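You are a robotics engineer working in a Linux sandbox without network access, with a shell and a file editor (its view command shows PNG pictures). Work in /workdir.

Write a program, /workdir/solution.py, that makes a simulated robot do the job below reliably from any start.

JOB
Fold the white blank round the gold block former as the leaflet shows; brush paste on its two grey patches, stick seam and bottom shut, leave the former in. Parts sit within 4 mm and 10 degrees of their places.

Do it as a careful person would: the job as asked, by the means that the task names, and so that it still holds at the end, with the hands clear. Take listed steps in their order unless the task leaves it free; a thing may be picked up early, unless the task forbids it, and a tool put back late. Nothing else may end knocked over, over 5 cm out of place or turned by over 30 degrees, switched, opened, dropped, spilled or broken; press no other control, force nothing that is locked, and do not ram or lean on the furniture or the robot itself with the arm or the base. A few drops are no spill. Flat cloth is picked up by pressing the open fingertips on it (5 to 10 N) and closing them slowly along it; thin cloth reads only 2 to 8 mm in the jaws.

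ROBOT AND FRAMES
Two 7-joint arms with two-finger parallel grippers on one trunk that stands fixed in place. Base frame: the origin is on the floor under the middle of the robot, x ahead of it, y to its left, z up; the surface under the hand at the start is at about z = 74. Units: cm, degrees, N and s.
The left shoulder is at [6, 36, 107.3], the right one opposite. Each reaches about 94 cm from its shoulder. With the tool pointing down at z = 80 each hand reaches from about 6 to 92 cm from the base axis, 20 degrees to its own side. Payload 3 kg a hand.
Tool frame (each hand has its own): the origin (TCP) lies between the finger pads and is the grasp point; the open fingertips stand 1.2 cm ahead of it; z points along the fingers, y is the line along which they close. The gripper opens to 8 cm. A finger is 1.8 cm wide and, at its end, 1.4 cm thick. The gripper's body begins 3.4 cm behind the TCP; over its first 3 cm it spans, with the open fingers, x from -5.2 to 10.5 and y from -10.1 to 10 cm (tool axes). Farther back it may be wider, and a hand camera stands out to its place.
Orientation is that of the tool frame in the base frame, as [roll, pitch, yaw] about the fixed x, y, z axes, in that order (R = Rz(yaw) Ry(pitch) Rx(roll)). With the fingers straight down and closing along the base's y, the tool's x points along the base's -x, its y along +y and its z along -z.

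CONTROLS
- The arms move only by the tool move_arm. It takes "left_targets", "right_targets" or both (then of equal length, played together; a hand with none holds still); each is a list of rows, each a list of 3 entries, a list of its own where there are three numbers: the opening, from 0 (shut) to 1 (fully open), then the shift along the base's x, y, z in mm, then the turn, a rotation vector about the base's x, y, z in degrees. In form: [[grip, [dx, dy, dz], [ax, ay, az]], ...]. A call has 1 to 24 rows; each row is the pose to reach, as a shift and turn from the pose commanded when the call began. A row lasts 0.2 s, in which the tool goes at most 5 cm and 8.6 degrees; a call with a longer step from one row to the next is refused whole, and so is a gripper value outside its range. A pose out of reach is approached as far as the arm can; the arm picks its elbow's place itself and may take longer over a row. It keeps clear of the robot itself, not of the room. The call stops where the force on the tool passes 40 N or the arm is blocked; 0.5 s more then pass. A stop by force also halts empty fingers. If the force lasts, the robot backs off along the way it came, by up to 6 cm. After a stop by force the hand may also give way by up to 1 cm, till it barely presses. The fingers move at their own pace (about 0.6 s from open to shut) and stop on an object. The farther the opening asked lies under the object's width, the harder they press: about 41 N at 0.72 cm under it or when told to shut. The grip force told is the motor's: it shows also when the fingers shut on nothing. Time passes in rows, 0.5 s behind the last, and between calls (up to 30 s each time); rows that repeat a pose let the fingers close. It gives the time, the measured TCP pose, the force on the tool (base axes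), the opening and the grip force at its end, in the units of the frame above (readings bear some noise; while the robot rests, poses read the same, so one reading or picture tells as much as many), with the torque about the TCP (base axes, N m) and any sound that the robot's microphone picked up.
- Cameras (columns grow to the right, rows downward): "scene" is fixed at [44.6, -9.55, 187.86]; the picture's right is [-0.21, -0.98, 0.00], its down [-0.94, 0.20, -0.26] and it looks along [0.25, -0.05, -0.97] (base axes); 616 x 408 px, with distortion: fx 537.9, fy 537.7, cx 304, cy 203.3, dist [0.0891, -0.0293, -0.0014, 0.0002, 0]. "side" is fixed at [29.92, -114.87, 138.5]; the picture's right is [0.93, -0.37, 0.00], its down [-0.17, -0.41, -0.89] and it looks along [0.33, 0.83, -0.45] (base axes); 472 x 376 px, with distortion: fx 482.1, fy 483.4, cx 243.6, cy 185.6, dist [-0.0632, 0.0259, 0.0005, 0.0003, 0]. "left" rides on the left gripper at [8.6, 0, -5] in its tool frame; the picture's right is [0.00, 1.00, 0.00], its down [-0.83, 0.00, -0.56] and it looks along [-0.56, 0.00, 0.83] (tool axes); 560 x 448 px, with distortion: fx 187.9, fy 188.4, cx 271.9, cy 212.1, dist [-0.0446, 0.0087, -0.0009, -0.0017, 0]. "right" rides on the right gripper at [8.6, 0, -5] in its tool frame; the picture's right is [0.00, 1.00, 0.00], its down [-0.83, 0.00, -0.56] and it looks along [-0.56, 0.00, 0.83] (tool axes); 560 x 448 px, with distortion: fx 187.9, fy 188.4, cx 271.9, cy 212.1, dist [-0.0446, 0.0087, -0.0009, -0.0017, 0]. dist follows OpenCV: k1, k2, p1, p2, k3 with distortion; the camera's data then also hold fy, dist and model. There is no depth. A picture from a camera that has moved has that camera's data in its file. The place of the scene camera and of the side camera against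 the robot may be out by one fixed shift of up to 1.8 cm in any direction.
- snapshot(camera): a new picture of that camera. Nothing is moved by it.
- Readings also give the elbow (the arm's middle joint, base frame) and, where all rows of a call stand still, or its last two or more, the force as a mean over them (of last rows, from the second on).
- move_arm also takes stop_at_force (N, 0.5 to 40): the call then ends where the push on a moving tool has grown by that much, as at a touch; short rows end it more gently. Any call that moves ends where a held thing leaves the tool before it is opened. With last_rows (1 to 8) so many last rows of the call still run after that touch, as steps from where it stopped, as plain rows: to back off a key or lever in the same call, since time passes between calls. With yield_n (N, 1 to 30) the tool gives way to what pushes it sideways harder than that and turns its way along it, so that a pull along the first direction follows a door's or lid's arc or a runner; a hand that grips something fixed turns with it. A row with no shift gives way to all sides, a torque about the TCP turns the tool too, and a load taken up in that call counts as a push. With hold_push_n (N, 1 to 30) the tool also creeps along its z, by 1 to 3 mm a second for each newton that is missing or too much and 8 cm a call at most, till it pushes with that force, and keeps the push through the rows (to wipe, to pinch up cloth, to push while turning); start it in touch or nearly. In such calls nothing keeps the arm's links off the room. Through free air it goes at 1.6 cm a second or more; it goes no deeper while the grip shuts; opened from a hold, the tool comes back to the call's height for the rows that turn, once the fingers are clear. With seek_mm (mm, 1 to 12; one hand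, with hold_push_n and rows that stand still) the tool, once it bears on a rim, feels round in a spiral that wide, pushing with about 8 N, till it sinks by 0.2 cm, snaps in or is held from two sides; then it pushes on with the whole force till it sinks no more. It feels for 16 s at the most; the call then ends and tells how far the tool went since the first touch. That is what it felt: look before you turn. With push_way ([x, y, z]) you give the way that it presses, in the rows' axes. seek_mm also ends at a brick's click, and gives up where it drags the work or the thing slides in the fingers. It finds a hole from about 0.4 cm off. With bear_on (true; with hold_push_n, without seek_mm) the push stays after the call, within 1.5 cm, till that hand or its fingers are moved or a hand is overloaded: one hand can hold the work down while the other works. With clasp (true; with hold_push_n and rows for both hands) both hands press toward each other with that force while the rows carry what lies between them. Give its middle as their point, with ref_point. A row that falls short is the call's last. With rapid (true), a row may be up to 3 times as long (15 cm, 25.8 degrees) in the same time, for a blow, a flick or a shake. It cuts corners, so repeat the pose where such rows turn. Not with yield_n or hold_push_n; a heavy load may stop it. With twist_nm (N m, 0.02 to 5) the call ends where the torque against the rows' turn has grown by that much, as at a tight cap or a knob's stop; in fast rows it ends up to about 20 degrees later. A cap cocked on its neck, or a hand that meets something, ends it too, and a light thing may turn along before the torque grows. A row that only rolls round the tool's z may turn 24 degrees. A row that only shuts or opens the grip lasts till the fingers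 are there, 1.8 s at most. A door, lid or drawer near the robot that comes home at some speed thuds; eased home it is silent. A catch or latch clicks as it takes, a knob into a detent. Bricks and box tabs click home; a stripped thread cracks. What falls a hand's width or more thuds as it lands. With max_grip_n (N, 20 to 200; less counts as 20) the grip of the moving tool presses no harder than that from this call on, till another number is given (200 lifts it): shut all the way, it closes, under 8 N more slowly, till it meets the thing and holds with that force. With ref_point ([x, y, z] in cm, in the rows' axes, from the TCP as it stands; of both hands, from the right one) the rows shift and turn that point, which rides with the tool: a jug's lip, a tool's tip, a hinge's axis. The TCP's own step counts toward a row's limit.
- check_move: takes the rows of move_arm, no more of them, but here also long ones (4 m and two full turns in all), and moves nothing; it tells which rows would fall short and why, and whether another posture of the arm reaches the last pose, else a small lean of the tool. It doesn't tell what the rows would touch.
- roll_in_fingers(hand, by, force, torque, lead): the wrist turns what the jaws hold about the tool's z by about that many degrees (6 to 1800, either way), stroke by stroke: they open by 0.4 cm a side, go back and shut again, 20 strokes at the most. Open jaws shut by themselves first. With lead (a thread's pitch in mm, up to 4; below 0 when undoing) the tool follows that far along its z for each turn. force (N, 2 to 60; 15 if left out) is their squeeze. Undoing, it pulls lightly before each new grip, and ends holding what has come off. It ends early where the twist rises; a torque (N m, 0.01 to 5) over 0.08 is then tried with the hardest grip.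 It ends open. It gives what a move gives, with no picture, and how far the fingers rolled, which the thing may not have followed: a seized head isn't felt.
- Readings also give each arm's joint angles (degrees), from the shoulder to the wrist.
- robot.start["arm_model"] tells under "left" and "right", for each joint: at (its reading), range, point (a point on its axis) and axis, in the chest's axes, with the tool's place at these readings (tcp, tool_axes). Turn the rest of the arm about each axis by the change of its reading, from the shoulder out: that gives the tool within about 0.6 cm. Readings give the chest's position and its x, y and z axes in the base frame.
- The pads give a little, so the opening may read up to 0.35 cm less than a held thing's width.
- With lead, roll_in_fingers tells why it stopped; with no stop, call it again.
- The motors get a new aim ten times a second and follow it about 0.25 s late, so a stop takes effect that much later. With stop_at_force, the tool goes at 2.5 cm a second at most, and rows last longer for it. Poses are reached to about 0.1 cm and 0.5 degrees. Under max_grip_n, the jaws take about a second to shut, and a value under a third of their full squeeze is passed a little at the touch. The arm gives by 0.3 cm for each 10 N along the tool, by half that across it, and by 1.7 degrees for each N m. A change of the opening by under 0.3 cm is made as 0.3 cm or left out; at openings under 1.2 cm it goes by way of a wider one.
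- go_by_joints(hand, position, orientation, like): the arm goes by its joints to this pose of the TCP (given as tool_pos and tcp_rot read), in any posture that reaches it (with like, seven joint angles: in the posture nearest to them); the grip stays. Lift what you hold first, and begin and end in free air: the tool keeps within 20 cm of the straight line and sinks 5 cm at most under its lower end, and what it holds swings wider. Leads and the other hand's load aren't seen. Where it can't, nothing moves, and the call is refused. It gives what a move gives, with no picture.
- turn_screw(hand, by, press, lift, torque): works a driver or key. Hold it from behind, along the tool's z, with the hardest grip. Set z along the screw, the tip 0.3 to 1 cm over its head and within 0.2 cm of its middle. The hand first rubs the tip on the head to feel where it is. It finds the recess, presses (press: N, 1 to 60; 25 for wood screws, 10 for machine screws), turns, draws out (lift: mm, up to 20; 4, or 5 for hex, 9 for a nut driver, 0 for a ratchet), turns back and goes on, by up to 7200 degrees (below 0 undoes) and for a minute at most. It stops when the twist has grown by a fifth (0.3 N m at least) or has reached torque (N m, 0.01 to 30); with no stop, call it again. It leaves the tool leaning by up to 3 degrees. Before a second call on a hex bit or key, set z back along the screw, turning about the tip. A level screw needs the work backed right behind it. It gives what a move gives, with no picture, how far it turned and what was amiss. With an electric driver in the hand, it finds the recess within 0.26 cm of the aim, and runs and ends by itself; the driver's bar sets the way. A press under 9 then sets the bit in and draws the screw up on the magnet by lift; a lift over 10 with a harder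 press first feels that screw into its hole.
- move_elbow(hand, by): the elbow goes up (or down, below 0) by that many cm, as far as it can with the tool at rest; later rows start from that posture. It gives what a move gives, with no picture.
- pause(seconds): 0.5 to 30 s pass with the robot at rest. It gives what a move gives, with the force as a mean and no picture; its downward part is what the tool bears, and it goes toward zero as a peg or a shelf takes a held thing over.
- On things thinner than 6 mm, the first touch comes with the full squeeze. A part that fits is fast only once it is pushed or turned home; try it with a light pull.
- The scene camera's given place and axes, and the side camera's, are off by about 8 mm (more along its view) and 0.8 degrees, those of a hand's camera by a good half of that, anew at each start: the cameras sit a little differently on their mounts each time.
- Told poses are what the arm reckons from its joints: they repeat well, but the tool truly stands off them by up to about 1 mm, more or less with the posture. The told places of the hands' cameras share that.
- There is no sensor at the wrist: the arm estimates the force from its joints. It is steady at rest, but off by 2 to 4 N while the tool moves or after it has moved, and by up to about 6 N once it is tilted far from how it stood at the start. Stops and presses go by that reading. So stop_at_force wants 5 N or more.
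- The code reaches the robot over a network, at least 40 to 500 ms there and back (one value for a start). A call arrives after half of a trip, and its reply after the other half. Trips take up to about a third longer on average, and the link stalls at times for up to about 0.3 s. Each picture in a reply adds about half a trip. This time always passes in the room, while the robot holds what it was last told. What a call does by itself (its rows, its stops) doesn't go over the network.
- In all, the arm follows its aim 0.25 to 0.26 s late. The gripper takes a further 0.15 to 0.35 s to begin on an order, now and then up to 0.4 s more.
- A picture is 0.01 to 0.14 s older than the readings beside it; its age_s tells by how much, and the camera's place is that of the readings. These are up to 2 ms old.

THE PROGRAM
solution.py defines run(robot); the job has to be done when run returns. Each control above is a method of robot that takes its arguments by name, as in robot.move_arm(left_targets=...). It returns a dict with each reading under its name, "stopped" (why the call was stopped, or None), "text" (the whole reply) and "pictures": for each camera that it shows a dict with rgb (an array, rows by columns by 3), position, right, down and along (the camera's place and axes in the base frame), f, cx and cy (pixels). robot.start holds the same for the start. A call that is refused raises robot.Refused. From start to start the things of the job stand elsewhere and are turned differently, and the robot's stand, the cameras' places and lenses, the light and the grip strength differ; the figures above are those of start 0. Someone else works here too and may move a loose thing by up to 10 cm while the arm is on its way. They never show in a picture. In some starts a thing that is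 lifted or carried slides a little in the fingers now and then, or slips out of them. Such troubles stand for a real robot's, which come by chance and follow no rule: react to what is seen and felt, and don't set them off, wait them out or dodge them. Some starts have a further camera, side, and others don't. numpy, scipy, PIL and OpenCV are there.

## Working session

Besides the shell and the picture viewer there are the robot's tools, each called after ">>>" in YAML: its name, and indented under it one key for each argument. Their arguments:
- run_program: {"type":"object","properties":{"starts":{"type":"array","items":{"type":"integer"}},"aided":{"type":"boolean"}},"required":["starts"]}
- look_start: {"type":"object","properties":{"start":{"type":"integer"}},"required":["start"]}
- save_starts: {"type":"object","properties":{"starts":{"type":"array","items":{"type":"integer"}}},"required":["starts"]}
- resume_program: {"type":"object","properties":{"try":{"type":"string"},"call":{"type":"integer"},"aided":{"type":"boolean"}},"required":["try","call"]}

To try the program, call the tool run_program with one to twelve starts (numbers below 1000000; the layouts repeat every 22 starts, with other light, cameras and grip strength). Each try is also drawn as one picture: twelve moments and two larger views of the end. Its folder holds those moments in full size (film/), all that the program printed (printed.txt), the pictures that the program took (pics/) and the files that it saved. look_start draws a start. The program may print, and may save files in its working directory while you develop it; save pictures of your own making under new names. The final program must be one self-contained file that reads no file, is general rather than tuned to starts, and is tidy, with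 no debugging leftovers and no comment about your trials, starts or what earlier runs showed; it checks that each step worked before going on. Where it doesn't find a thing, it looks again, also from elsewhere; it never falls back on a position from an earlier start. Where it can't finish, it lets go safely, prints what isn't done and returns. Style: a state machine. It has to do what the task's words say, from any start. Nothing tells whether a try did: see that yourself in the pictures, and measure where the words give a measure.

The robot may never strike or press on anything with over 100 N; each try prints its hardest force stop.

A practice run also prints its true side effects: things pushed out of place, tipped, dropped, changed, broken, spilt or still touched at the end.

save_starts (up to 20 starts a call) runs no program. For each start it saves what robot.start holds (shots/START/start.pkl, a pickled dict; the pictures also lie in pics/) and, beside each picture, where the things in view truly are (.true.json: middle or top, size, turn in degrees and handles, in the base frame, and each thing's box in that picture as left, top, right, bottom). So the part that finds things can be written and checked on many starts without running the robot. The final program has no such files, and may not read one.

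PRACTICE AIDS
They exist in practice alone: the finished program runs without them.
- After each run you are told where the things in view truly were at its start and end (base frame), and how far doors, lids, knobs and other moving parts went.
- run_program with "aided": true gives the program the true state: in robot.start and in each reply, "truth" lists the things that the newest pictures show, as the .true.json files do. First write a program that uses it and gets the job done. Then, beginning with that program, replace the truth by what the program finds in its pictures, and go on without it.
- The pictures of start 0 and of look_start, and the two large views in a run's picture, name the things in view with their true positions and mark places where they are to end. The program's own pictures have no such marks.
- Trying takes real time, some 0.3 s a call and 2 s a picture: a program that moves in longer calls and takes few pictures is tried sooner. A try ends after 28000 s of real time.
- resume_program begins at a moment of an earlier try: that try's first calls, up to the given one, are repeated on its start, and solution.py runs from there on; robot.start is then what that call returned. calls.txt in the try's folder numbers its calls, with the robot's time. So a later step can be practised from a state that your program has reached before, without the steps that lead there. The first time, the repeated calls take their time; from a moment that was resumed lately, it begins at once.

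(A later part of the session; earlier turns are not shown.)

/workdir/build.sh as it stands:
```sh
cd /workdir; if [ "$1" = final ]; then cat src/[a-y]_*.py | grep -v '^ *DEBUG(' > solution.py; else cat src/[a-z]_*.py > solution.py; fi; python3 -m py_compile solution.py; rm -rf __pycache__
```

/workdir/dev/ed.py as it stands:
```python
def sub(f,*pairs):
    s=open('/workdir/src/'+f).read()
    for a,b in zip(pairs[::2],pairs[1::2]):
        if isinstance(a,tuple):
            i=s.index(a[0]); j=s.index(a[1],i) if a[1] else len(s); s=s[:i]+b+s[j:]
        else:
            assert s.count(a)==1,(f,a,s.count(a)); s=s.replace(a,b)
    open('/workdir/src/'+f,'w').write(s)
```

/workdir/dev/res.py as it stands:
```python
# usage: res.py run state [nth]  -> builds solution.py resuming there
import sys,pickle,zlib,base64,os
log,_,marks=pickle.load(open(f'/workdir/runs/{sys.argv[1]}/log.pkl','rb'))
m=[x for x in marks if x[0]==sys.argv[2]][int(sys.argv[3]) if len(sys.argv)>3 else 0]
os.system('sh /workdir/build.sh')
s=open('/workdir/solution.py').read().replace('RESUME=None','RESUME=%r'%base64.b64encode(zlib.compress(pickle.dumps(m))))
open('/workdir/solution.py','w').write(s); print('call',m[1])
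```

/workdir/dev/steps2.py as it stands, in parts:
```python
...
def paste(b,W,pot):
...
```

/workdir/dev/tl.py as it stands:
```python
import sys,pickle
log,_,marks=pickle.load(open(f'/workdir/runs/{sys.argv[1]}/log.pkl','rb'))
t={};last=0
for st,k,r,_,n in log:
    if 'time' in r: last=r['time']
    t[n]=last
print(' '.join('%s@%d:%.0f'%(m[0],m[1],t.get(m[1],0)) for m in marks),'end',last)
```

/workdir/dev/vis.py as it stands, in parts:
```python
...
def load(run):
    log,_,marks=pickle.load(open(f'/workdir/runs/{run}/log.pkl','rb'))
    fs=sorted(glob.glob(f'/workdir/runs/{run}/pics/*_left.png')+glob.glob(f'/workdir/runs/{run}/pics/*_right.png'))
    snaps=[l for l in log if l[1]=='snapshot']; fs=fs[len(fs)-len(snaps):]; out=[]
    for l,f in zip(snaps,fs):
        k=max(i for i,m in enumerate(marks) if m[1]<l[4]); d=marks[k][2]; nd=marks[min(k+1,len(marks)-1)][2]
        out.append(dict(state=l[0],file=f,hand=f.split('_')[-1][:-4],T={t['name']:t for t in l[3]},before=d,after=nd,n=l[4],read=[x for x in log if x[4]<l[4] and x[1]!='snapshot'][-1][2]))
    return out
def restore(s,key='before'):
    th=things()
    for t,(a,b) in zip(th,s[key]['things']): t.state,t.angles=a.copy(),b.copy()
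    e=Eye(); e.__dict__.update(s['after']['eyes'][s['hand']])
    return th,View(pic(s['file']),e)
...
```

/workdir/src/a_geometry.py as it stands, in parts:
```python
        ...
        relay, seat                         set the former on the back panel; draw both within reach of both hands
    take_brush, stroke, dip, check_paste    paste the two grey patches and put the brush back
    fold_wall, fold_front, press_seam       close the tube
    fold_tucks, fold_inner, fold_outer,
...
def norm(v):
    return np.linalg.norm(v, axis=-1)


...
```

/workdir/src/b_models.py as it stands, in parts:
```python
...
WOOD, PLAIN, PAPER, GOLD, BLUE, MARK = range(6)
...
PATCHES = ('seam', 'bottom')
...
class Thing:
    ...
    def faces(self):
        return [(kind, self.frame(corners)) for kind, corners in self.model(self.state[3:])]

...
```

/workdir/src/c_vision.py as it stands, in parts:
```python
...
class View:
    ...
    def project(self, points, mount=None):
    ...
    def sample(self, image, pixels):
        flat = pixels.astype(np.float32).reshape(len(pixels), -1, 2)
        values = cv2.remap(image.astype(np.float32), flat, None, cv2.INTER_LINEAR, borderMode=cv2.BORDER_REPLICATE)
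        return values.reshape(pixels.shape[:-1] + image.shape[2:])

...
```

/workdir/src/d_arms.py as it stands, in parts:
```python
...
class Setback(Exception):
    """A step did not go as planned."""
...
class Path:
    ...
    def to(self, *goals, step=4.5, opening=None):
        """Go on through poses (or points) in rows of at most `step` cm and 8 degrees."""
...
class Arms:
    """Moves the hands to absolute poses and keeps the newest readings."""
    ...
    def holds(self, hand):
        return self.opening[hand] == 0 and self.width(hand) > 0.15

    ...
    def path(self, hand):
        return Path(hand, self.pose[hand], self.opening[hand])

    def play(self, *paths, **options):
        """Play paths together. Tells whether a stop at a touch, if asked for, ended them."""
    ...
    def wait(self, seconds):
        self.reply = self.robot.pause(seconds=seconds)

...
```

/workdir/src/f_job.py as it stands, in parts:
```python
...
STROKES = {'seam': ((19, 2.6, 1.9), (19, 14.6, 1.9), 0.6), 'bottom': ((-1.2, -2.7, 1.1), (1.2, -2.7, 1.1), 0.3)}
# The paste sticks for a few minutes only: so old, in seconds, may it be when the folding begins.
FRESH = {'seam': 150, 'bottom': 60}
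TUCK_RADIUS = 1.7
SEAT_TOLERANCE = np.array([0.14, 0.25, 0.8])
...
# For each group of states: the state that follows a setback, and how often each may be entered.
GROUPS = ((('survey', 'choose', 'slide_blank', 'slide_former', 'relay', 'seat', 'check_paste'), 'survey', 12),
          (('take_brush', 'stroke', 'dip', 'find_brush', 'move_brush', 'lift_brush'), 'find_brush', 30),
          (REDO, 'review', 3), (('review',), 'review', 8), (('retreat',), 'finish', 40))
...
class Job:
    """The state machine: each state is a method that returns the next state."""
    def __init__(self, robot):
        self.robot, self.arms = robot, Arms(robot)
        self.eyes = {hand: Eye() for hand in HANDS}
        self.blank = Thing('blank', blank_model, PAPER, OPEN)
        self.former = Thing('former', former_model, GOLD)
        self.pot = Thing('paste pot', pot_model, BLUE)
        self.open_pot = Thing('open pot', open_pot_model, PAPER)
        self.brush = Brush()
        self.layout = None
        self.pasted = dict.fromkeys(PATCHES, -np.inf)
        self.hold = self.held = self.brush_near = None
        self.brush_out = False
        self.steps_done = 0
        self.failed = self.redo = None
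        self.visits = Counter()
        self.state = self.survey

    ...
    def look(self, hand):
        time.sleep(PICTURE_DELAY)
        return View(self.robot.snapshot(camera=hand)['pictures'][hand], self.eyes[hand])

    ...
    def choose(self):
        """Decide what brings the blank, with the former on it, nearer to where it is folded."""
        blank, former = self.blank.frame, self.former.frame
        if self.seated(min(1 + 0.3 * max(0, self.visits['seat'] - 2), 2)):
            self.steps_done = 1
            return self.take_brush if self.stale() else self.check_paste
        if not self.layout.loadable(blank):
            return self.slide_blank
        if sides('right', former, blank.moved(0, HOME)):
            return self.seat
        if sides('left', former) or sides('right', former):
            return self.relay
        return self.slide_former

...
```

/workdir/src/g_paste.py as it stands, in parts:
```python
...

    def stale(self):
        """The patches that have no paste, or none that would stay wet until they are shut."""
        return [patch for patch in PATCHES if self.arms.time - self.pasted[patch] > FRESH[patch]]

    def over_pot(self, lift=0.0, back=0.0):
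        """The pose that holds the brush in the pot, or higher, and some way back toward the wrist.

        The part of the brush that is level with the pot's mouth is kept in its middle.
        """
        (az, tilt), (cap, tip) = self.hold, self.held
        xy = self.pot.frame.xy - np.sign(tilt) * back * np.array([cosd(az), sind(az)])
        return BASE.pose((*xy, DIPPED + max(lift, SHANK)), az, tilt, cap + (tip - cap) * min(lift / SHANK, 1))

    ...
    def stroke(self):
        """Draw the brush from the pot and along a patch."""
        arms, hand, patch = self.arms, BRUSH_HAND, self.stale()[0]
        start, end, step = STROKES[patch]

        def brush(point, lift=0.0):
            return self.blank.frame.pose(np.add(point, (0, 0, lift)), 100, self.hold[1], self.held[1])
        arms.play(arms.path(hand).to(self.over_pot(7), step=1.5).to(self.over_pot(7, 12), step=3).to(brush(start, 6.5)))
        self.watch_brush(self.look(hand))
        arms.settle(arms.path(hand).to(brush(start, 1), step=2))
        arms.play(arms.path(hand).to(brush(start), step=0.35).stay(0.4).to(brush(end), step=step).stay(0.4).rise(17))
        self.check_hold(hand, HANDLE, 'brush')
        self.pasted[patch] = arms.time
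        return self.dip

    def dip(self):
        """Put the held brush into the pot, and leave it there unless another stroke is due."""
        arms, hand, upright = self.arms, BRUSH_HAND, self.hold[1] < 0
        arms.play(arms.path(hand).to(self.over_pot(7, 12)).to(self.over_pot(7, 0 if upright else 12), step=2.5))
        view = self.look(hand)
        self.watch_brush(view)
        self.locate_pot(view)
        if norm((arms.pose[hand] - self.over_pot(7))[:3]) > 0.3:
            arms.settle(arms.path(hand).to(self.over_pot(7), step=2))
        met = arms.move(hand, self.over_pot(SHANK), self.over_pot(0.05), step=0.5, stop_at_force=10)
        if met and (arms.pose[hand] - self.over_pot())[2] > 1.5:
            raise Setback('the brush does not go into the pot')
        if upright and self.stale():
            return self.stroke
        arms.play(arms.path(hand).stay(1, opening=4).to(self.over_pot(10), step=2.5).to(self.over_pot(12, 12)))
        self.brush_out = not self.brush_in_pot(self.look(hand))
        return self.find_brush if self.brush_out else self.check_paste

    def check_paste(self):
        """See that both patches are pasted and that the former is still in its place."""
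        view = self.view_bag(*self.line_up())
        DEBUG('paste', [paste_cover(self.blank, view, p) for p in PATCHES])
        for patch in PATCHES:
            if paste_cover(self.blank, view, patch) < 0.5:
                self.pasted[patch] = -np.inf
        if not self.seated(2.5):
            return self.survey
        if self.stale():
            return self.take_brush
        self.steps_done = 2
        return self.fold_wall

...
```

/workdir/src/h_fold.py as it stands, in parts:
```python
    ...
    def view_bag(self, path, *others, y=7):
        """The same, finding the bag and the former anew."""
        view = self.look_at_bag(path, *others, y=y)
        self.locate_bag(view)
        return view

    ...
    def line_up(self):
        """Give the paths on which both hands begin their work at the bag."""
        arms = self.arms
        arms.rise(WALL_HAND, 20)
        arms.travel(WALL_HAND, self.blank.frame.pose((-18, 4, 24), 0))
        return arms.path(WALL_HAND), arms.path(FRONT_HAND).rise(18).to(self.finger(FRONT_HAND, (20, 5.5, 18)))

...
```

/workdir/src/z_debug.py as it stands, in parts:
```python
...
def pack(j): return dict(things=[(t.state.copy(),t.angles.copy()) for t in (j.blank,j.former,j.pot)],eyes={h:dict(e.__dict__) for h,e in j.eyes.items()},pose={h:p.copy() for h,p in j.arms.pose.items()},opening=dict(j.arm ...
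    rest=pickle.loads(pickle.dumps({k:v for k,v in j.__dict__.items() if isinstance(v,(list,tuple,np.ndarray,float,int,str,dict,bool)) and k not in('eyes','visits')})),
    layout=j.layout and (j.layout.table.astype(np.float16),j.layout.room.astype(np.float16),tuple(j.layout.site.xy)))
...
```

View /workdir/runs/052_start68/film.png

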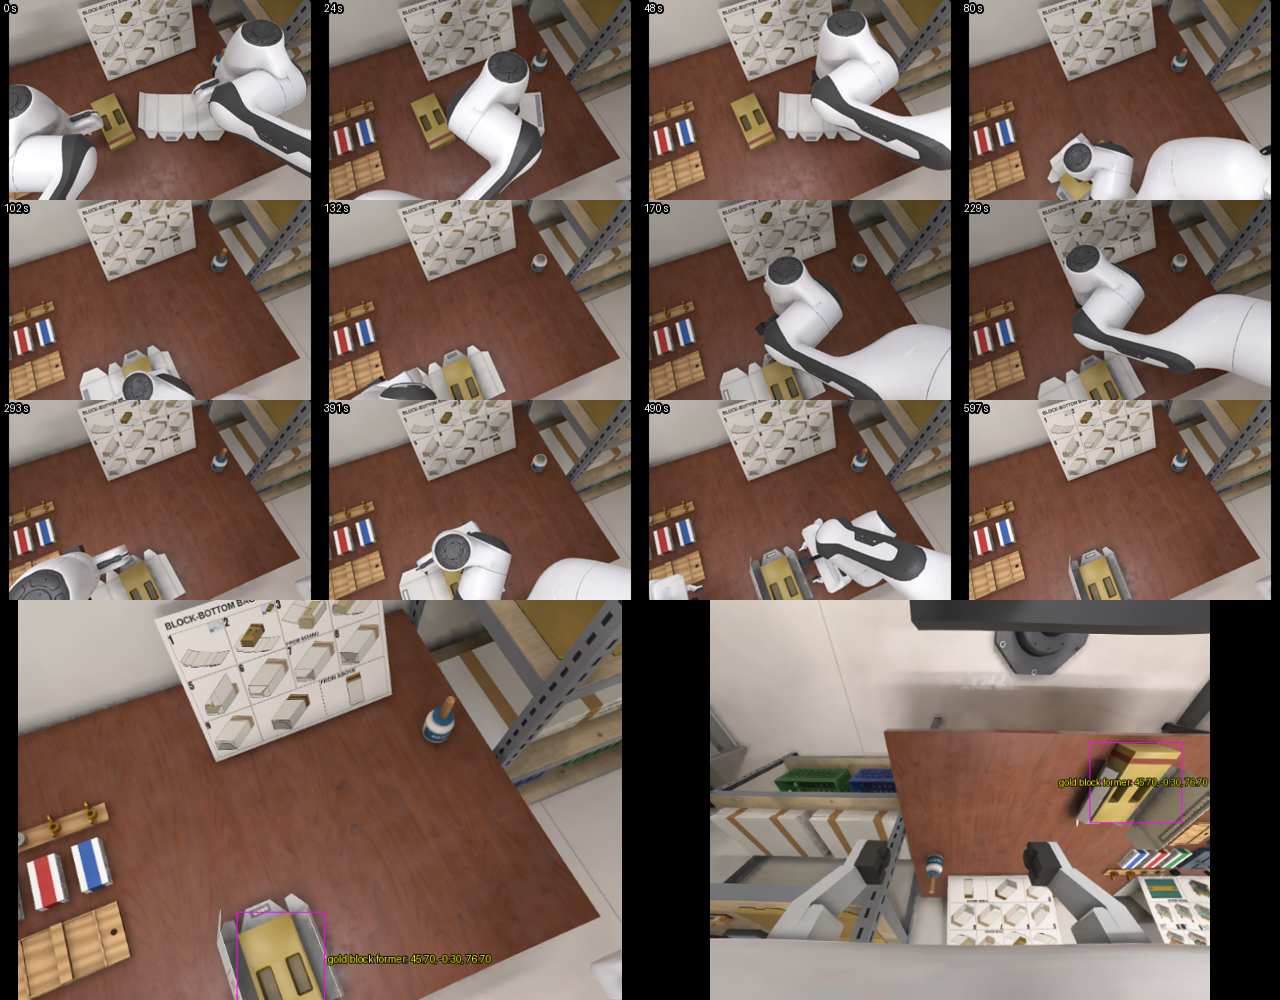

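```bash
cd /workdir; cat > dev/t1.py <<'E'
exec(open('/workdir/dev/vis.py').read())
rows=[]
for r in ('052_start74','051_start58'):
  for s in load(r):
    if s['state'] in('check_paste',):
        th,v=restore(s,'after'); b=th[0]
        out=[]
        for k in (0,1):
            c=[c for kind,c in b.faces() if kind==MARK][k]
            a,l=sorted((c[1]-c[0],c[3]-c[0]),key=norm); a/=norm(a); L=norm(l); l/=L
            u,w=np.meshgrid(np.arange(-L/2-1,L/2+1,.02),np.arange(-1.5,1.5,.02))
            P=c.mean(0)+u[...,None]*l+w[...,None]*a
            out.append(v.sample(v.rgb,v.project(P)))
        rows.append(np.hstack(out)); print(r,s['n'],s['read']['time'])
cv2.imwrite('/workdir/pics/a.png',np.clip(np.vstack([x[:,:1060] for x in rows]),0,255)[:,:,::-1].astype(np.uint8))
E
python3 dev/t1.py; ls runs/052_start74/film; cat runs/052_start74/saved.txt
```

```text
052_start74 162 324.1
052_start74 193 391.2
051_start58 108 222.8
051_start58 131 268.3
051_start58 164 340.1
00_0s.png
01_27s.png
02_61s.png
03_83s.png
04_106s.png
05_136s.png
06_182s.png
07_228s.png
08_286s.png
09_359s.png
10_473s.png
11_566s.png
held 0.94 72 [0.25 0.28]; held 0.94 72 [0.07 0.07]; held 0.94 72 [0.21 0.26]; held 1.0 4 [0.12 0.11]; held 1.0 68 [0.19 0.21]; held 1.0 68 [0.14 0.16]; held 1.0 68 [0.18 0.25]; held 1.0 68 [0.12 0.14]; left 1.0; f=8 ls=51 obf=23 rs=2 sf=54
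```

View /workdir/pics/a.png

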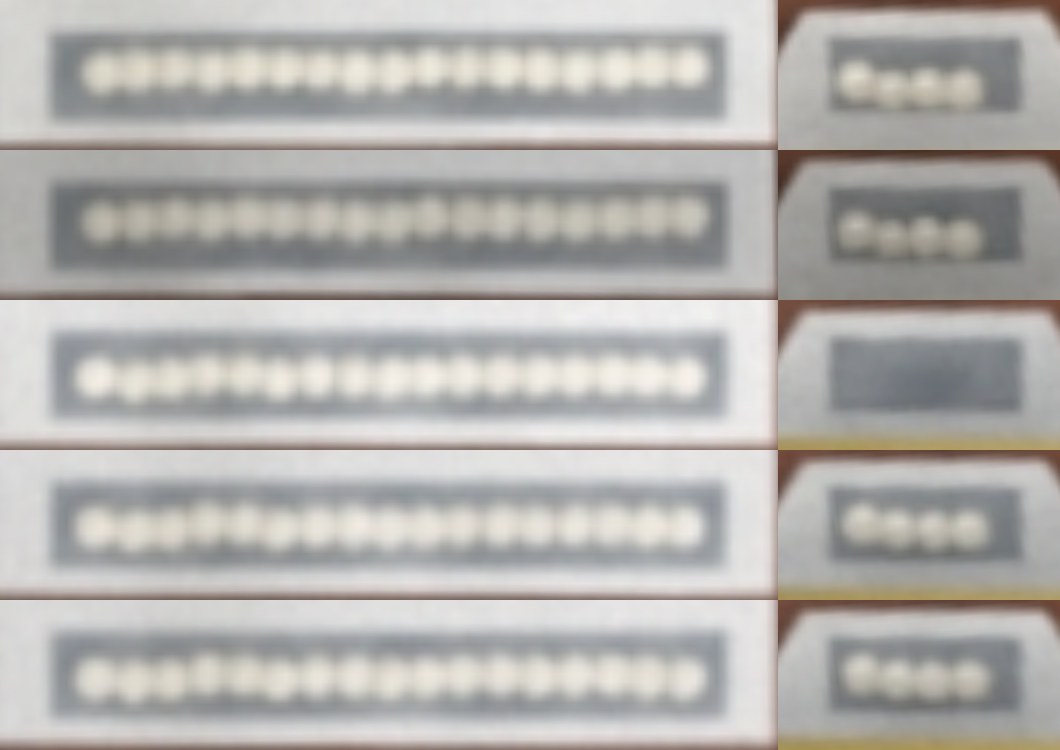

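```bash
cd /workdir; cat > src/x_test.py <<'E'

_cp=Job.check_paste
def check_paste(self):
    if not getattr(self,'waited',0):
        self.waited=1
        self.view_bag(*self.line_up())
        for i in range(5):
            self.arms.wait(14); self.look('right')
        self.pasted=dict.fromkeys(PATCHES,-np.inf)
        return self.take_brush
    return _cp(self)
Job.check_paste=check_paste
E
python3 dev/res.py 052_start74 check_paste 1
```

```text
call 190
```

>>> resume_program:
  try: "052_start74"
  call: 190
  aided: true

```text
start 74: the program ran to its end; ended at 823 s after 159 calls; force stops 0; side effects: none; picture: runs/053_start74/film.png
truly, at the start (base frame, cm): white bag blank middle [65.6, -19.4, 74.0], turned -175.0 degrees; gold block former middle [62.4, 17.7, 76.6], turned 99.0 degrees; white bag blank front middle [50.1, -20.7, 75.4], turned to 8.1 degrees (shut 90.0, open 0.0); white bag blank right side middle [57.8, -20.2, 74.2], turned to 3.6 degrees (shut 90.0, open 0.0); paste pot brush middle [69.9, -44.7, 80.8], turned -116.0 degrees; white bag blank inner bottom flap middle [49.5, -11.0, 76.0], turned to 21.5 degrees (shut 90.0, open 0.0); white bag blank right tuck middle [57.2, -10.8, 74.8], turned to 24.0 degrees (shut 90.0, open 0.0); paste pot middle [69.9, -44.7, 77.1], turned -116.0 degrees; white bag blank left side middle [73.2, -19.0, 74.6], turned to 11.0 degrees (shut 90.0, open 0.0); white bag blank outer bottom flap middle [64.8, -9.6, 74.9], turned to 25.5 degrees (shut 90.0, open 0.0); white bag blank seam flap middle [77.1, -19.0, 75.9], turned to 22.0 degrees (shut 90.0, open 0.0); white bag blank left tuck middle [72.4, -9.6, 75.2], turned to 24.0 degrees (shut 90.0, open 0.0); leaflet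 middle [88.1, -27.2, 87.3], turned -96.0 degrees; blue banded bundle middle [69.5, 31.2, 75.1], turned -90.0 degrees; wing nut middle [79.6, 28.9, 76.0], turned 0.0 degrees; press board middle [55.8, 39.2, 74.8], turned -90.0 degrees
truly, at the end (base frame, cm): white bag blank middle [47.7, -1.0, 74.0], turned 91.0 degrees; gold block former middle [45.6, -1.1, 76.7], turned 91.0 degrees; press board middle [55.8, 39.2, 74.8], turned -90.0 degrees; top board middle [55.8, 64.2, 75.1], turned -90.0 degrees
truly, parts that move: white bag blank front turns from 90 (shut) to 0 (open) degrees: 8.1 at the start, 7.9 to 88.9 on the way, 88.6 at the end; white bag blank right side turns from 90 (shut) to 0 (open) degrees: 3.6 at the start, 2.2 to 91.3 on the way, 91.3 at the end; white bag blank inner bottom flap turns from 90 (shut) to 0 (open) degrees: 21.5 at the start, 21.5 to 89.6 on the way, 89.4 at the end; white bag blank right tuck turns from 90 (shut) to 0 (open) degrees: 24 at the start, 24 to 98 on the way, 89 at the end; white bag blank left side turns from 90 (shut) to 0 (open) degrees: 11 at the start, 11 to 90 on the way, 89.6 at the end; white bag blank outer bottom flap turns from 90 (shut) to 0 (open) degrees: 25.5 at the start, 22.7 to 90.4 on the way, 90 at the end; white bag blank seam flap turns from 90 (shut) to 0 (open) degrees: 22 at the start, 22 to 92 on the way, 89.1 at the end; white bag blank left tuck turns from 90 (shut) to 0 (open) degrees: 24 at the start, 24 to 98.7 on the way, 89 at the end
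check_paste t=466 err[0.03 0.04 0.58] FinW[-0.06 10.53  0.  ] 
   TEXT 214 ['heard: thud, thud', 'stopped in row 13 (right hand): the held thing left the tool; the commanded pose is now the measured one']
stroke: the move ended early: stopped in row 13 (right hand): the held thing left the tool; the commanded pose is now the measured one
find_brush t=502 {brush [ 63.67 -14.41  76.24] 283.34 15.06} true [63.6, -13.8, 76.1] 103
find_brush t=556 {brush [ 60.74 -20.58  76.2 ] 495.72 13.88} true [61.1, -20.8, 76.1] 103
check_paste t=590 {paste [1.  0.8]} err[0.02 0.04 0.54] FinW[-0.06 10.53  0.  ] 
check_paste t=659 {paste [1.   0.84]} err[0.04 0.02 0.58] FinW[-0.06 10.53  0.  ] 
inspect t=819 {push -0.12 age 157.1; outer 0.95; home 0.02} err[-0.   -0.02  0.32] FinW[-0.06 10.23  0.  ] 
The bag is folded and stuck, with the former in it.
```

```bash
cd /workdir; ls src; cat > dev/dabs.py <<'E'
exec(open('/workdir/dev/vis.py').read().replace('[a-y]_','[a-wy]_'))
rows=[]
for r in sys.argv[1:]:
  log,_,marks=pickle.load(open(f'/workdir/runs/{r}/log.pkl','rb'))
  for s in load(r):
    if s['state'] in('check_paste',):
        th,v=restore(s,'after'); b=th[0]
        out=[]
        for k in (0,1):
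            c=[c for kind,c in b.faces() if kind==MARK][k]
            a,l=sorted((c[1]-c[0],c[3]-c[0]),key=norm); a/=norm(a); L=norm(l); l/=L
            u,w=np.meshgrid(np.arange(-L/2-1,L/2+1,.02),np.arange(-1.2,1.2,.02))
            P=c.mean(0)+u[...,None]*l+w[...,None]*a
            out.append(v.sample(v.rgb,v.project(P)))
        im=np.ascontiguousarray(np.clip(np.hstack(out)[:,:1060],0,255)[:,:,::-1].astype(np.uint8))
        cv2.putText(im,'%.0f'%s['read']['time'],(2,14),0,.5,(0,0,255),1); rows.append(im)
cv2.imwrite('/workdir/pics/a.png',np.vstack(rows))
E
python3 dev/dabs.py 053_start74; python3 dev/tl.py 053_start74
```

```text
a_geometry.py
b_models.py
c_vision.py
d_arms.py
e_layout.py
f_job.py
g_paste.py
h_fold.py
x_test.py
y_main.py
z_debug.py
check_paste@190:0 take_brush@203:466 stroke@213:482 retreat@214:485 find_brush@214:485 move_brush@226:502 find_brush@235:535 lift_brush@247:556 dip@252:569 check_paste@259:582 take_brush@262:590 stroke@273:607 dip@278:621 stroke@281:630 dip@286:641 check_paste@291:653 fold_wall@294:659 fold_front@301:682 press_seam@308:706 fold_tucks@311:714 fold_inner@325:756 fold_outer@332:776 press_bottom@335:787 inspect@343:813 end 823.5
```

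View /workdir/pics/a.png

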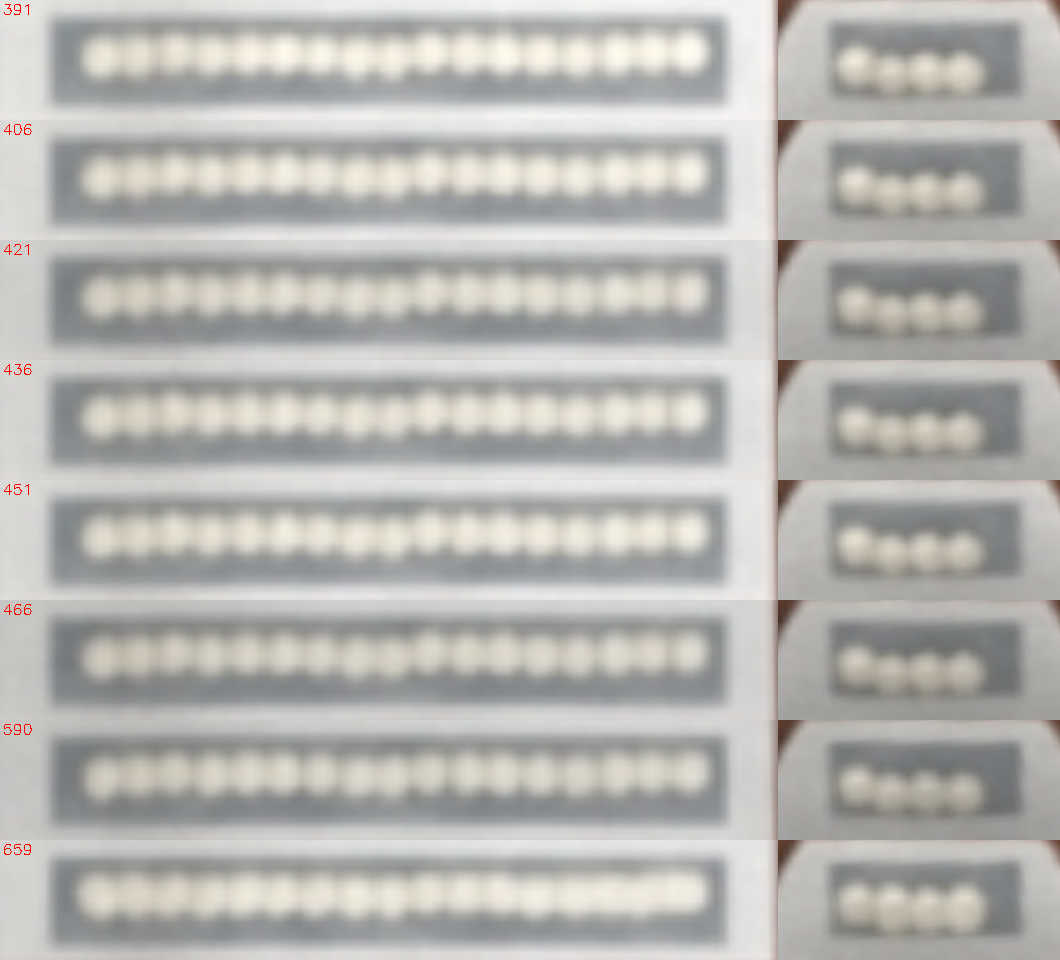

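```bash
cd /workdir; cat > dev/e1.py <<'E'
import sys; sys.path.insert(0,'/workdir/dev')
from ed import sub
sub('a_geometry.py',"""    take_brush, stroke, dip, check_paste    paste the two grey patches and put the brush back
""","""    let_dry, take_brush, stroke, dip,
        check_paste                         paste the two grey patches and put the brush back
""")
sub('f_job.py',
("# The paste sticks for a few minutes only","TUCK_RADIUS"),
"""# Seconds: after which the paste is dry, that pasting a patch takes, and the paste's greatest age when folding begins.
DRY, PASTING = 310, 60
FRESH = {'seam': 215, 'bottom': 100}
""",
"""'relay', 'seat', 'check_paste'), 'survey', 12),
""","""'relay', 'seat'), 'survey', 15),
          (('let_dry', 'check_paste'), 'survey', 25),
""",
"""        self.pasted = dict.fromkeys(PATCHES, -np.inf)
""","""        self.pasted = dict.fromkeys(PATCHES, -np.inf)
        self.coated = set()
""",
"return self.take_brush if self.stale() else self.check_paste","return self.check_paste if self.paste_lasts() else self.let_dry")
sub('g_paste.py',
("    def stale(self):","    def over_pot"),
'''    def age(self, patch):
        return self.arms.time - self.pasted[patch]

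    def due(self):
        """The patches that have no whole coat of wet paste."""
        return [patch for patch in PATCHES if patch not in self.coated or self.age(patch) > DRY]

    def paste_lasts(self):
        """Whether both patches have a coat that will still be wet when they are shut."""
        return all(patch in self.coated and self.age(patch) < FRESH[patch] for patch in PATCHES)

    def let_dry(self):
        """Wet paste takes no second coat, so a coat that is too old to last has to dry before it is renewed."""
        while any(FRESH[patch] - PASTING < self.age(patch) <= DRY for patch in PATCHES):
            self.arms.wait(10)
        return self.take_brush

''',
"self.stale()[0]","self.due()[0]",
"""        arms.play(arms.path(hand).to(brush(start), step=0.35)""","""        self.coated.discard(patch)
        if self.age(patch) > DRY:
            self.pasted[patch] = arms.time
        arms.play(arms.path(hand).to(brush(start), step=0.35)""",
"""        self.pasted[patch] = arms.time
        return self.dip""","""        self.coated.add(patch)
        return self.dip""",
"if upright and self.stale():","if upright and self.due():",
"""                self.pasted[patch] = -np.inf
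""","""                self.coated.discard(patch)
""",
"""        if self.stale():
            return self.take_brush
""","""        if not self.paste_lasts():
            return self.let_dry
""")
sub('z_debug.py',"float,int,str,dict,bool))","float,int,str,dict,bool,set))")
E
python3 dev/e1.py; grep -n stale src/*
cat > src/x_test.py <<'E'

_cp=Job.check_paste
def check_paste(self):
    if not getattr(self,'waited',0):
        self.waited=1; self.coated=set(PATCHES); self.pasted={p:t-8 for p,t in self.pasted.items()}
        self.view_bag(*self.line_up())
        while self.age('bottom')<110: self.arms.wait(20)
        print(self.pasted)
    return _cp(self)
Job.check_paste=check_paste
E
python3 dev/res.py 052_start73 check_paste 0
```

```text
call 86
```

>>> resume_program:
  try: "052_start73"
  call: 86
  aided: true

```text
start 73: the program ran to its end; ended at 711 s after 116 calls; force stops 0; side effects: none; picture: runs/054_start73/film.png
truly, at the start (base frame, cm): white bag blank middle [64.8, -5.6, 74.0], turned -100.0 degrees; gold block former middle [61.9, 23.2, 76.6], turned -103.0 degrees; white bag blank front middle [62.1, -20.9, 75.4], turned to 8.1 degrees (shut 90.0, open 0.0); white bag blank right side middle [63.6, -13.3, 74.2], turned to 3.6 degrees (shut 90.0, open 0.0); white bag blank inner bottom flap middle [52.6, -19.1, 76.0], turned to 21.5 degrees (shut 90.0, open 0.0); paste pot brush middle [85.4, -28.5, 80.8], turned -87.0 degrees; white bag blank right tuck middle [54.4, -11.6, 74.8], turned to 24.0 degrees (shut 90.0, open 0.0); paste pot middle [85.4, -28.5, 77.1], turned -87.0 degrees; white bag blank outer bottom flap middle [55.1, -3.9, 74.9], turned to 25.5 degrees (shut 90.0, open 0.0); white bag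 blank left side middle [66.3, 1.9, 74.6], turned to 11.0 degrees (shut 90.0, open 0.0); white bag blank left tuck middle [57.1, 3.5, 75.2], turned to 24.0 degrees (shut 90.0, open 0.0); white bag blank seam flap middle [67.3, 5.7, 75.9], turned to 22.0 degrees (shut 90.0, open 0.0); press board middle [65.8, 49.2, 74.8], turned -90.0 degrees; leaflet middle [97.9, 1.7, 87.3], turned -104.0 degrees; medium former middle [89.2, -57.5, 94.9], turned -90.0 degrees
truly, at the end (base frame, cm): white bag blank middle [47.6, 4.9, 74.0], turned 90.0 degrees; gold block former middle [45.4, 4.9, 76.7], turned 90.0 degrees
truly, parts that move: white bag blank front turns from 90 (shut) to 0 (open) degrees: 8.1 at the start, 8 to 89.7 on the way, 89.1 at the end; white bag blank right side turns from 90 (shut) to 0 (open) degrees: 3.6 at the start, 2.3 to 91.3 on the way, 91.1 at the end; white bag blank inner bottom flap turns from 90 (shut) to 0 (open) degrees: 21.5 at the start, 21.5 to 90.4 on the way, 88.6 at the end; white bag blank right tuck turns from 90 (shut) to 0 (open) degrees: 24 at the start, 24 to 101.4 on the way, 88.5 at the end; white bag blank outer bottom flap turns from 90 (shut) to 0 (open) degrees: 25.5 at the start, 22.7 to 88.8 on the way, 87.9 at the end; white bag blank left side turns from 90 (shut) to 0 (open) degrees: 11 at the start, 11 to 91.8 on the way, 90.1 at the end; white bag blank left tuck turns from 90 (shut) to 0 (open) degrees: 24 at the start, 24 to 101.6 on the way, 88.6 at the end; white bag blank seam flap turns from 90 (shut) to 0 (open) degrees: 22 at the start, 22 to 90.5 on the way, 89.7 at the end
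{'seam': 132.8, 'bottom': 153.0}
check_paste t=290 {paste [1.   0.84]} err[-0.11 -0.07  0.43] FinW[ 0.   10.23  0.  ] 
check_paste t=540 {paste [1.   0.84]} err[-0.11 -0.06  0.41] FinW[ 0.   10.23  0.  ] 
inspect t=706 {push -0.06 age 166.0; outer 0.9; home 0.04} err[-0.02 -0.06  0.37] FinW[ 0.   10.33  0.  ] 
The bag is folded and stuck, with the former in it.
```

```bash
cd /workdir; sed -i 's/^DRY, PASTING = 310, 60/DRY, PASTING = 360, 60/' src/f_job.py; cat bak/x_test_drop.py
cat > src/x_test.py <<'E'

import random
_play=Arms.play; INJ=dict(n=0,job=None,rng=None)
def play(self,*paths,**o):
    j=INJ['job']; st=j.robot.state if j else ''
    if st in('stroke','dip') and INJ['n']<2 and self.holds('right') and len(paths)==1 and len(paths[0].rows)>6 and not o:
        rng=INJ['rng']; rows=paths[0].rows
        if rng.random()<len(rows)/110:
            k=rng.randrange(1,len(rows)); INJ['n']+=1
            paths[0].rows=rows[:k]+[(p,2.6) for p,_ in (rows[k:]+[rows[-1]]*4)[:5]]
            print('   INJECT',st,k,rows[k][0][:3])
            try: _play(self,*paths)
            except Setback: pass
            raise Setback('injected drop')
    return _play(self,*paths,**o)
Arms.play=play
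_init=Job.__init__
def init(self,robot):
    _init(self,robot); INJ['job']=self; INJ['rng']=random.Random(str(robot.start['left_tool_pos']))
Job.__init__=init
E
cp src/x_test.py bak/x_test_drop2.py; sh build.sh
```

```text
_dip=Job.dip
def dip(self):
    a=self.arms
    if self.visits['dip']==1:
        a.move('right',self.over_pot(7,20)); a.play(a.path('right').to(self.over_pot(7,12),opening=3)); a.grip('right',0)
        raise Setback('injected drop')
    return _dip(self)
Job.dip=dip
```

>>> run_program:
  starts: [68,74,77,78,79,80,81,82,83,84]
  aided: true

```text
start 68: the program ran to its end; ended at 1036 s after 361 calls; force stops 0; side effects: none; picture: runs/055_start68/film.png
truly, at the start (base frame, cm): white bag blank middle [68.5, -21.2, 74.0], turned -113.0 degrees; gold block former middle [73.0, 1.2, 76.6], turned 95.0 degrees; white bag blank front middle [62.5, -35.4, 75.4], turned to 8.1 degrees (shut 90.0, open 0.0); white bag blank inner bottom flap middle [53.6, -31.5, 76.0], turned to 21.5 degrees (shut 90.0, open 0.0); white bag blank right tuck middle [57.0, -24.6, 74.8], turned to 24.0 degrees (shut 90.0, open 0.0); white bag blank right side middle [65.6, -28.4, 74.2], turned to 3.6 degrees (shut 90.0, open 0.0); white bag blank outer bottom flap middle [59.5, -17.3, 74.9], turned to 25.5 degrees (shut 90.0, open 0.0); blue banded bundle middle [79.5, 26.2, 75.1], turned -90.0 degrees; paste pot brush middle [80.3, -48.9, 80.8], turned -96.0 degrees; white bag blank left tuck middle [63.0, -10.6, 75.2], turned to 24.0 degrees (shut 90.0, open 0.0); press board middle [65.8, 34.2, 74.8], turned -90.0 degrees; white bag blank left side middle [71.7, -14.2, 74.6], turned to 11.0 degrees (shut 90.0, open 0.0); white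 bag blank seam flap middle [73.5, -10.7, 75.9], turned to 22.0 degrees (shut 90.0, open 0.0); paste pot middle [80.3, -48.9, 77.1], turned -96.0 degrees; red banded bundle middle [79.5, 34.2, 75.1], turned -90.0 degrees; wing nut middle [89.6, 23.9, 76.0], turned 0.0 degrees
truly, at the end (base frame, cm): white bag blank middle [47.0, -0.6, 74.0], turned 89.0 degrees; gold block former middle [44.8, -0.6, 76.7], turned 89.0 degrees
truly, parts that move: white bag blank front turns from 90 (shut) to 0 (open) degrees: 8.1 at the start, 7.9 to 89 on the way, 88.8 at the end; white bag blank inner bottom flap turns from 90 (shut) to 0 (open) degrees: 21.5 at the start, 21.5 to 90 on the way, 89.4 at the end; white bag blank right tuck turns from 90 (shut) to 0 (open) degrees: 24 at the start, 24 to 94.4 on the way, 89 at the end; white bag blank right side turns from 90 (shut) to 0 (open) degrees: 3.6 at the start, 2.1 to 91.3 on the way, 91.1 at the end; white bag blank outer bottom flap turns from 90 (shut) to 0 (open) degrees: 25.5 at the start, 22.7 to 90.6 on the way, 90 at the end; white bag blank left tuck turns from 90 (shut) to 0 (open) degrees: 24 at the start, 24 to 93.9 on the way, 89 at the end; white bag blank left side turns from 90 (shut) to 0 (open) degrees: 11 at the start, 11 to 90.4 on the way, 90.1 at the end; white bag blank seam flap turns from 90 (shut) to 0 (open) degrees: 22 at the start, 22 to 92 on the way, 88.8 at the end
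   INJECT stroke 8 [ 79.2  -36.86  91.  ]
stroke: injected drop
find_brush t=146 {brush [ 77.04 -26.22  76.2 ] 281.66 13.21} true [77.0, -25.8, 76.1] 103
check_paste t=194 {paste [0. 0.]} err[ 0.02  0.03 -0.25] FinW[-0.06 10.43  0.  ] 
   INJECT stroke 11 [ 73.69 -25.31  91.04]
stroke: injected drop
find_brush t=238 {brush [ 70.01 -17.41  76.19] 297.14 15.01} true [69.9, -17.0, 76.1] 103
   TEXT 126 ['stopped in row 15 (right hand): the held thing left the tool; the commanded pose is now the measured one']
move_brush: the move ended early: stopped in row 15 (right hand): the held thing left the tool; the commanded pose is now the measured one
find_brush t=286 {brush [ 73.48 -16.41  76.14] 253.84 14.87} true [73.7, -16.0, 76.1] 103
find_brush t=336 {brush [ 71.54 -16.98  76.13] 449.79 14.6} true [71.6, -17.5, 76.1] 103
check_paste t=375 {paste [0. 0.]} err[ 0.01  0.04 -0.27] FinW[-0.06 10.43  0.  ] 
   TEXT 202 ['stopped in row 6 (right hand): the held thing left the tool; the commanded pose is now the measured one']
dip: the move ended early: stopped in row 6 (right hand): the held thing left the tool; the commanded pose is now the measured one
find_brush t=452 {brush [ 71.3  -21.7   76.22] 480.86 13.58} true [71.6, -22.1, 76.1] 103
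   TEXT 220 ['stopped in row 6 (right hand): the held thing left the tool; the commanded pose is now the measured one']
lift_brush: the move ended early: stopped in row 6 (right hand): the held thing left the tool; the commanded pose is now the measured one
find_brush t=491 {brush [ 73.47 -25.7   76.15] 478.27 12.9} true [73.7, -26.1, 76.1] 103
check_paste t=529 {paste [1.   0.84]} err[ 0.    0.03 -0.26] FinW[-0.06 10.43  0.  ] 
check_paste t=862 {paste [1.   0.84]} err[-0.01  0.03 -0.23] FinW[-0.06 10.43  0.  ] 
inspect t=1031 {push -0.19 age 171.5; outer 0.92; home 0.13} err[ 0.04  0.05 -0.36] FinW[-0.04 10.33  0.  ] 
The bag is folded and stuck, with the former in it.

start 74: the program ran to its end; ended at 1071 s after 371 calls; force stops 0; side effects: none; picture: runs/055_start74/film.png
truly, at the start (base frame, cm): white bag blank middle [65.6, -19.4, 74.0], turned -175.0 degrees; gold block former middle [62.4, 17.7, 76.6], turned 99.0 degrees; white bag blank front middle [50.1, -20.7, 75.4], turned to 8.1 degrees (shut 90.0, open 0.0); white bag blank right side middle [57.8, -20.2, 74.2], turned to 3.6 degrees (shut 90.0, open 0.0); paste pot brush middle [69.9, -44.7, 80.8], turned -116.0 degrees; white bag blank inner bottom flap middle [49.5, -11.0, 76.0], turned to 21.5 degrees (shut 90.0, open 0.0); white bag blank right tuck middle [57.2, -10.8, 74.8], turned to 24.0 degrees (shut 90.0, open 0.0); paste pot middle [69.9, -44.7, 77.1], turned -116.0 degrees; white bag blank left side middle [73.2, -19.0, 74.6], turned to 11.0 degrees (shut 90.0, open 0.0); white bag blank outer bottom flap middle [64.8, -9.6, 74.9], turned to 25.5 degrees (shut 90.0, open 0.0); white bag blank seam flap middle [77.1, -19.0, 75.9], turned to 22.0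 degrees (shut 90.0, open 0.0); white bag blank left tuck middle [72.4, -9.6, 75.2], turned to 24.0 degrees (shut 90.0, open 0.0); leaflet middle [88.1, -27.2, 87.3], turned -96.0 degrees; blue banded bundle middle [69.5, 31.2, 75.1], turned -90.0 degrees; wing nut middle [79.6, 28.9, 76.0], turned 0.0 degrees; press board middle [55.8, 39.2, 74.8], turned -90.0 degrees
truly, at the end (base frame, cm): white bag blank middle [48.2, -0.9, 74.0], turned 90.0 degrees; gold block former middle [45.7, -1.0, 76.7], turned 90.0 degrees; press board middle [55.8, 39.2, 74.8], turned -90.0 degrees; top board middle [55.8, 64.2, 75.1], turned -90.0 degrees; paste pot brush middle [69.5, -44.8, 80.8], turned -130.0 degrees
truly, parts that move: white bag blank front turns from 90 (shut) to 0 (open) degrees: 8.1 at the start, -0 to 92.5 on the way, 54.9 at the end; white bag blank right side turns from 90 (shut) to 0 (open) degrees: 3.6 at the start, 0 to 91.4 on the way, 49.8 at the end; white bag blank inner bottom flap turns from 90 (shut) to 0 (open) degrees: 21.5 at the start, 21.5 to 21.5 on the way, 21.5 at the end; white bag blank right tuck turns from 90 (shut) to 0 (open) degrees: 24 at the start, 24 to 24 on the way, 24 at the end; white bag blank left side turns from 90 (shut) to 0 (open) degrees: 11 at the start, 11 to 90.3 on the way, 51.1 at the end; white bag blank outer bottom flap turns from 90 (shut) to 0 (open) degrees: 25.5 at the start, 20.5 to 25.5 on the way, 22.6 at the end; white bag blank seam flap turns from 90 (shut) to 0 (open) degrees: 22 at the start, 22 to 92 on the way, 53.6 at the end; white bag blank left tuck turns from 90 (shut) to 0 (open) degrees: 24 at the start, 24 to 24 on the way, 24 at the end
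w the measured one
find_brush t=118 true [69.9, -44.8, 80.8] 0
check_paste t=123 {paste [0. 0.]} err[-0.17  0.08 -0.36] FinW[-0.06 10.63  0.  ] 
   INJECT stroke 19 [54.62 13.62 91.18]
   TEXT 84 ['heard: thud', 'stopped in row 16 (right hand): the held thing left the tool; the commanded pose is now the measured one']
stroke: injected drop
find_brush t=164 {brush [67.64 -6.86 76.16] 373.76 13.65} true [67.2, -6.9, 76.1] 103
find_brush t=213 {brush [ 66.13 -19.18  76.13] 406.15 14.33} true [65.9, -19.4, 76.1] 103
check_paste t=249 {paste [0. 0.]} err[-0.16  0.08 -0.26] FinW[-0.06 10.63  0.  ] 
   INJECT stroke 25 [41.31 17.7  84.7 ]
stroke: injected drop
stroke t=280 {held 1.0 68 [0.13 0.17]} err[-0.16  0.08 -0.26] FinW[-0.06 10.63  0.  ] f=8 ibf=22 ls=11 lt=24 obf=23 rs=4 rt=24 sf=22
find_brush t=300 {brush [41.33 17.61 79.25] 479.88 -89.77} true [41.4, 17.7, 79.7] 0
move_brush: the fingers cannot get down to the brush
find_brush t=342 {brush [40.78  7.85 76.29] 513.98 14.02} true [41.2, 7.7, 76.2] 103
   TEXT 185 ['stopped in row 20 (right hand): the held thing left the tool; the commanded pose is now the measured one']
move_brush: the move ended early: stopped in row 20 (right hand): the held thing left the tool; the commanded pose is now the measured one
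find_brush t=387 {brush [ 43.68 -25.48  76.21] 449.73 15.09} true [43.7, -25.9, 76.1] 103
check_paste t=424 {paste [1. 0.]} err[-0.19  0.07 -0.32] FinW[-0.06 10.63  0.  ] 
check_paste t=491 {paste [1.   0.84]} err[-0.15  0.08 -0.32] FinW[-0.06 10.63  0.  ] 
check_paste t=898 {paste [1.   0.84]} err[-0.14  0.06 -0.28] FinW[-0.06 10.63  0.  ] 
press_seam: the blank is not to be seen
press_seam t=954 err[0.   0.06 0.72] FinW[-0.   10.63  0.  ] f=54 ls=51 rs=50 sf=54
review t=968 {stages [0.34 0.47 0.9  0.19 0.19 0.24]} err[0.01 0.06 0.57] FinW[-0.   10.63  0.  ] f=54 ibf=22 ls=51 lt=24 obf=23 rs=50 rt=24 sf=54
press_seam: the blank is not to be seen
press_seam t=1002 err[-0.13  0.06 -0.43] FinW[-0.06 10.53  0.  ] f=55 ls=51 rs=50 sf=54
review t=1016 {stages [0.4  0.56 0.85 0.48 0.48 0.22]} err[-0.12  0.02 -0.4 ] FinW[-0.06 10.53  0.  ] f=55 ibf=22 ls=51 lt=24 obf=23 rs=50 rt=24 sf=54
press_seam: the blank is not to be seen
press_seam t=1048 err[-0.18  0.12  0.6 ] FinW[-0.1  10.63  0.  ] f=55 ls=51 rs=50 sf=54
review t=1062 {stages [0.42 0.64 0.96 0.4  0.4  0.15]} err[-0.05  0.04  0.42] FinW[-0.1  10.63  0.  ] f=55 ibf=22 ls=51 lt=24 obf=23 rs=50 rt=24 sf=54
Not done: sticking the seam, sticking the bottom

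start 77: the program ran to its end; ended at 364 s after 154 calls; force stops 0; side effects: none; picture: runs/055_start77/film.png
truly, at the start (base frame, cm): white bag blank middle [74.3, -5.7, 74.0], turned -79.0 degrees; gold block former middle [65.6, 22.0, 76.6], turned 167.0 degrees; paste pot brush middle [63.9, -36.9, 80.8], turned -103.0 degrees; white bag blank inner bottom flap middle [67.9, -22.7, 76.0], turned to 21.5 degrees (shut 90.0, open 0.0); white bag blank seam flap middle [72.6, 5.7, 75.9], turned to 22.0 degrees (shut 90.0, open 0.0); paste pot middle [63.9, -36.9, 77.1], turned -103.0 degrees; white bag blank left tuck middle [63.8, -0.1, 75.2], turned to 24.0 degrees (shut 90.0, open 0.0); press board middle [65.8, 49.2, 74.8], turned -90.0 degrees; white bag blank right tuck middle [66.8, -15.1, 74.8], turned to 24.0 degrees (shut 90.0, open 0.0); white bag blank outer bottom flap middle [64.7, -7.6, 74.9], turned to 25.5 degrees (shut 90.0, open 0.0); blue banded bundle middle [79.5, 41.2, 75.1], turned -90.0 degrees; white bag blank left side middle [73.0, 1.8, 74.6], turned to 11.0 degrees (shut 90.0, open 0.0); white bag blank front middle [77.4, -20.9, 75.4], turned to 8.0 degrees (shut 90.0, open 0.0); red banded bundle middle [79.5, 49.2, 75.1], turned -90.0 degrees; white bag blank right side middle [76.0, -13.4, 74.2], turned to 3.5 degrees (shut 90.0, open 0.0)
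truly, at the end (base frame, cm): white bag blank middle [47.9, -0.9, 74.0], turned 89.0 degrees; gold block former middle [45.7, -1.0, 76.7], turned 89.0 degrees; paste pot brush middle [64.1, -37.0, 80.8], turned -104.0 degrees; paste pot middle [64.0, -37.0, 77.1], turned -103.0 degrees
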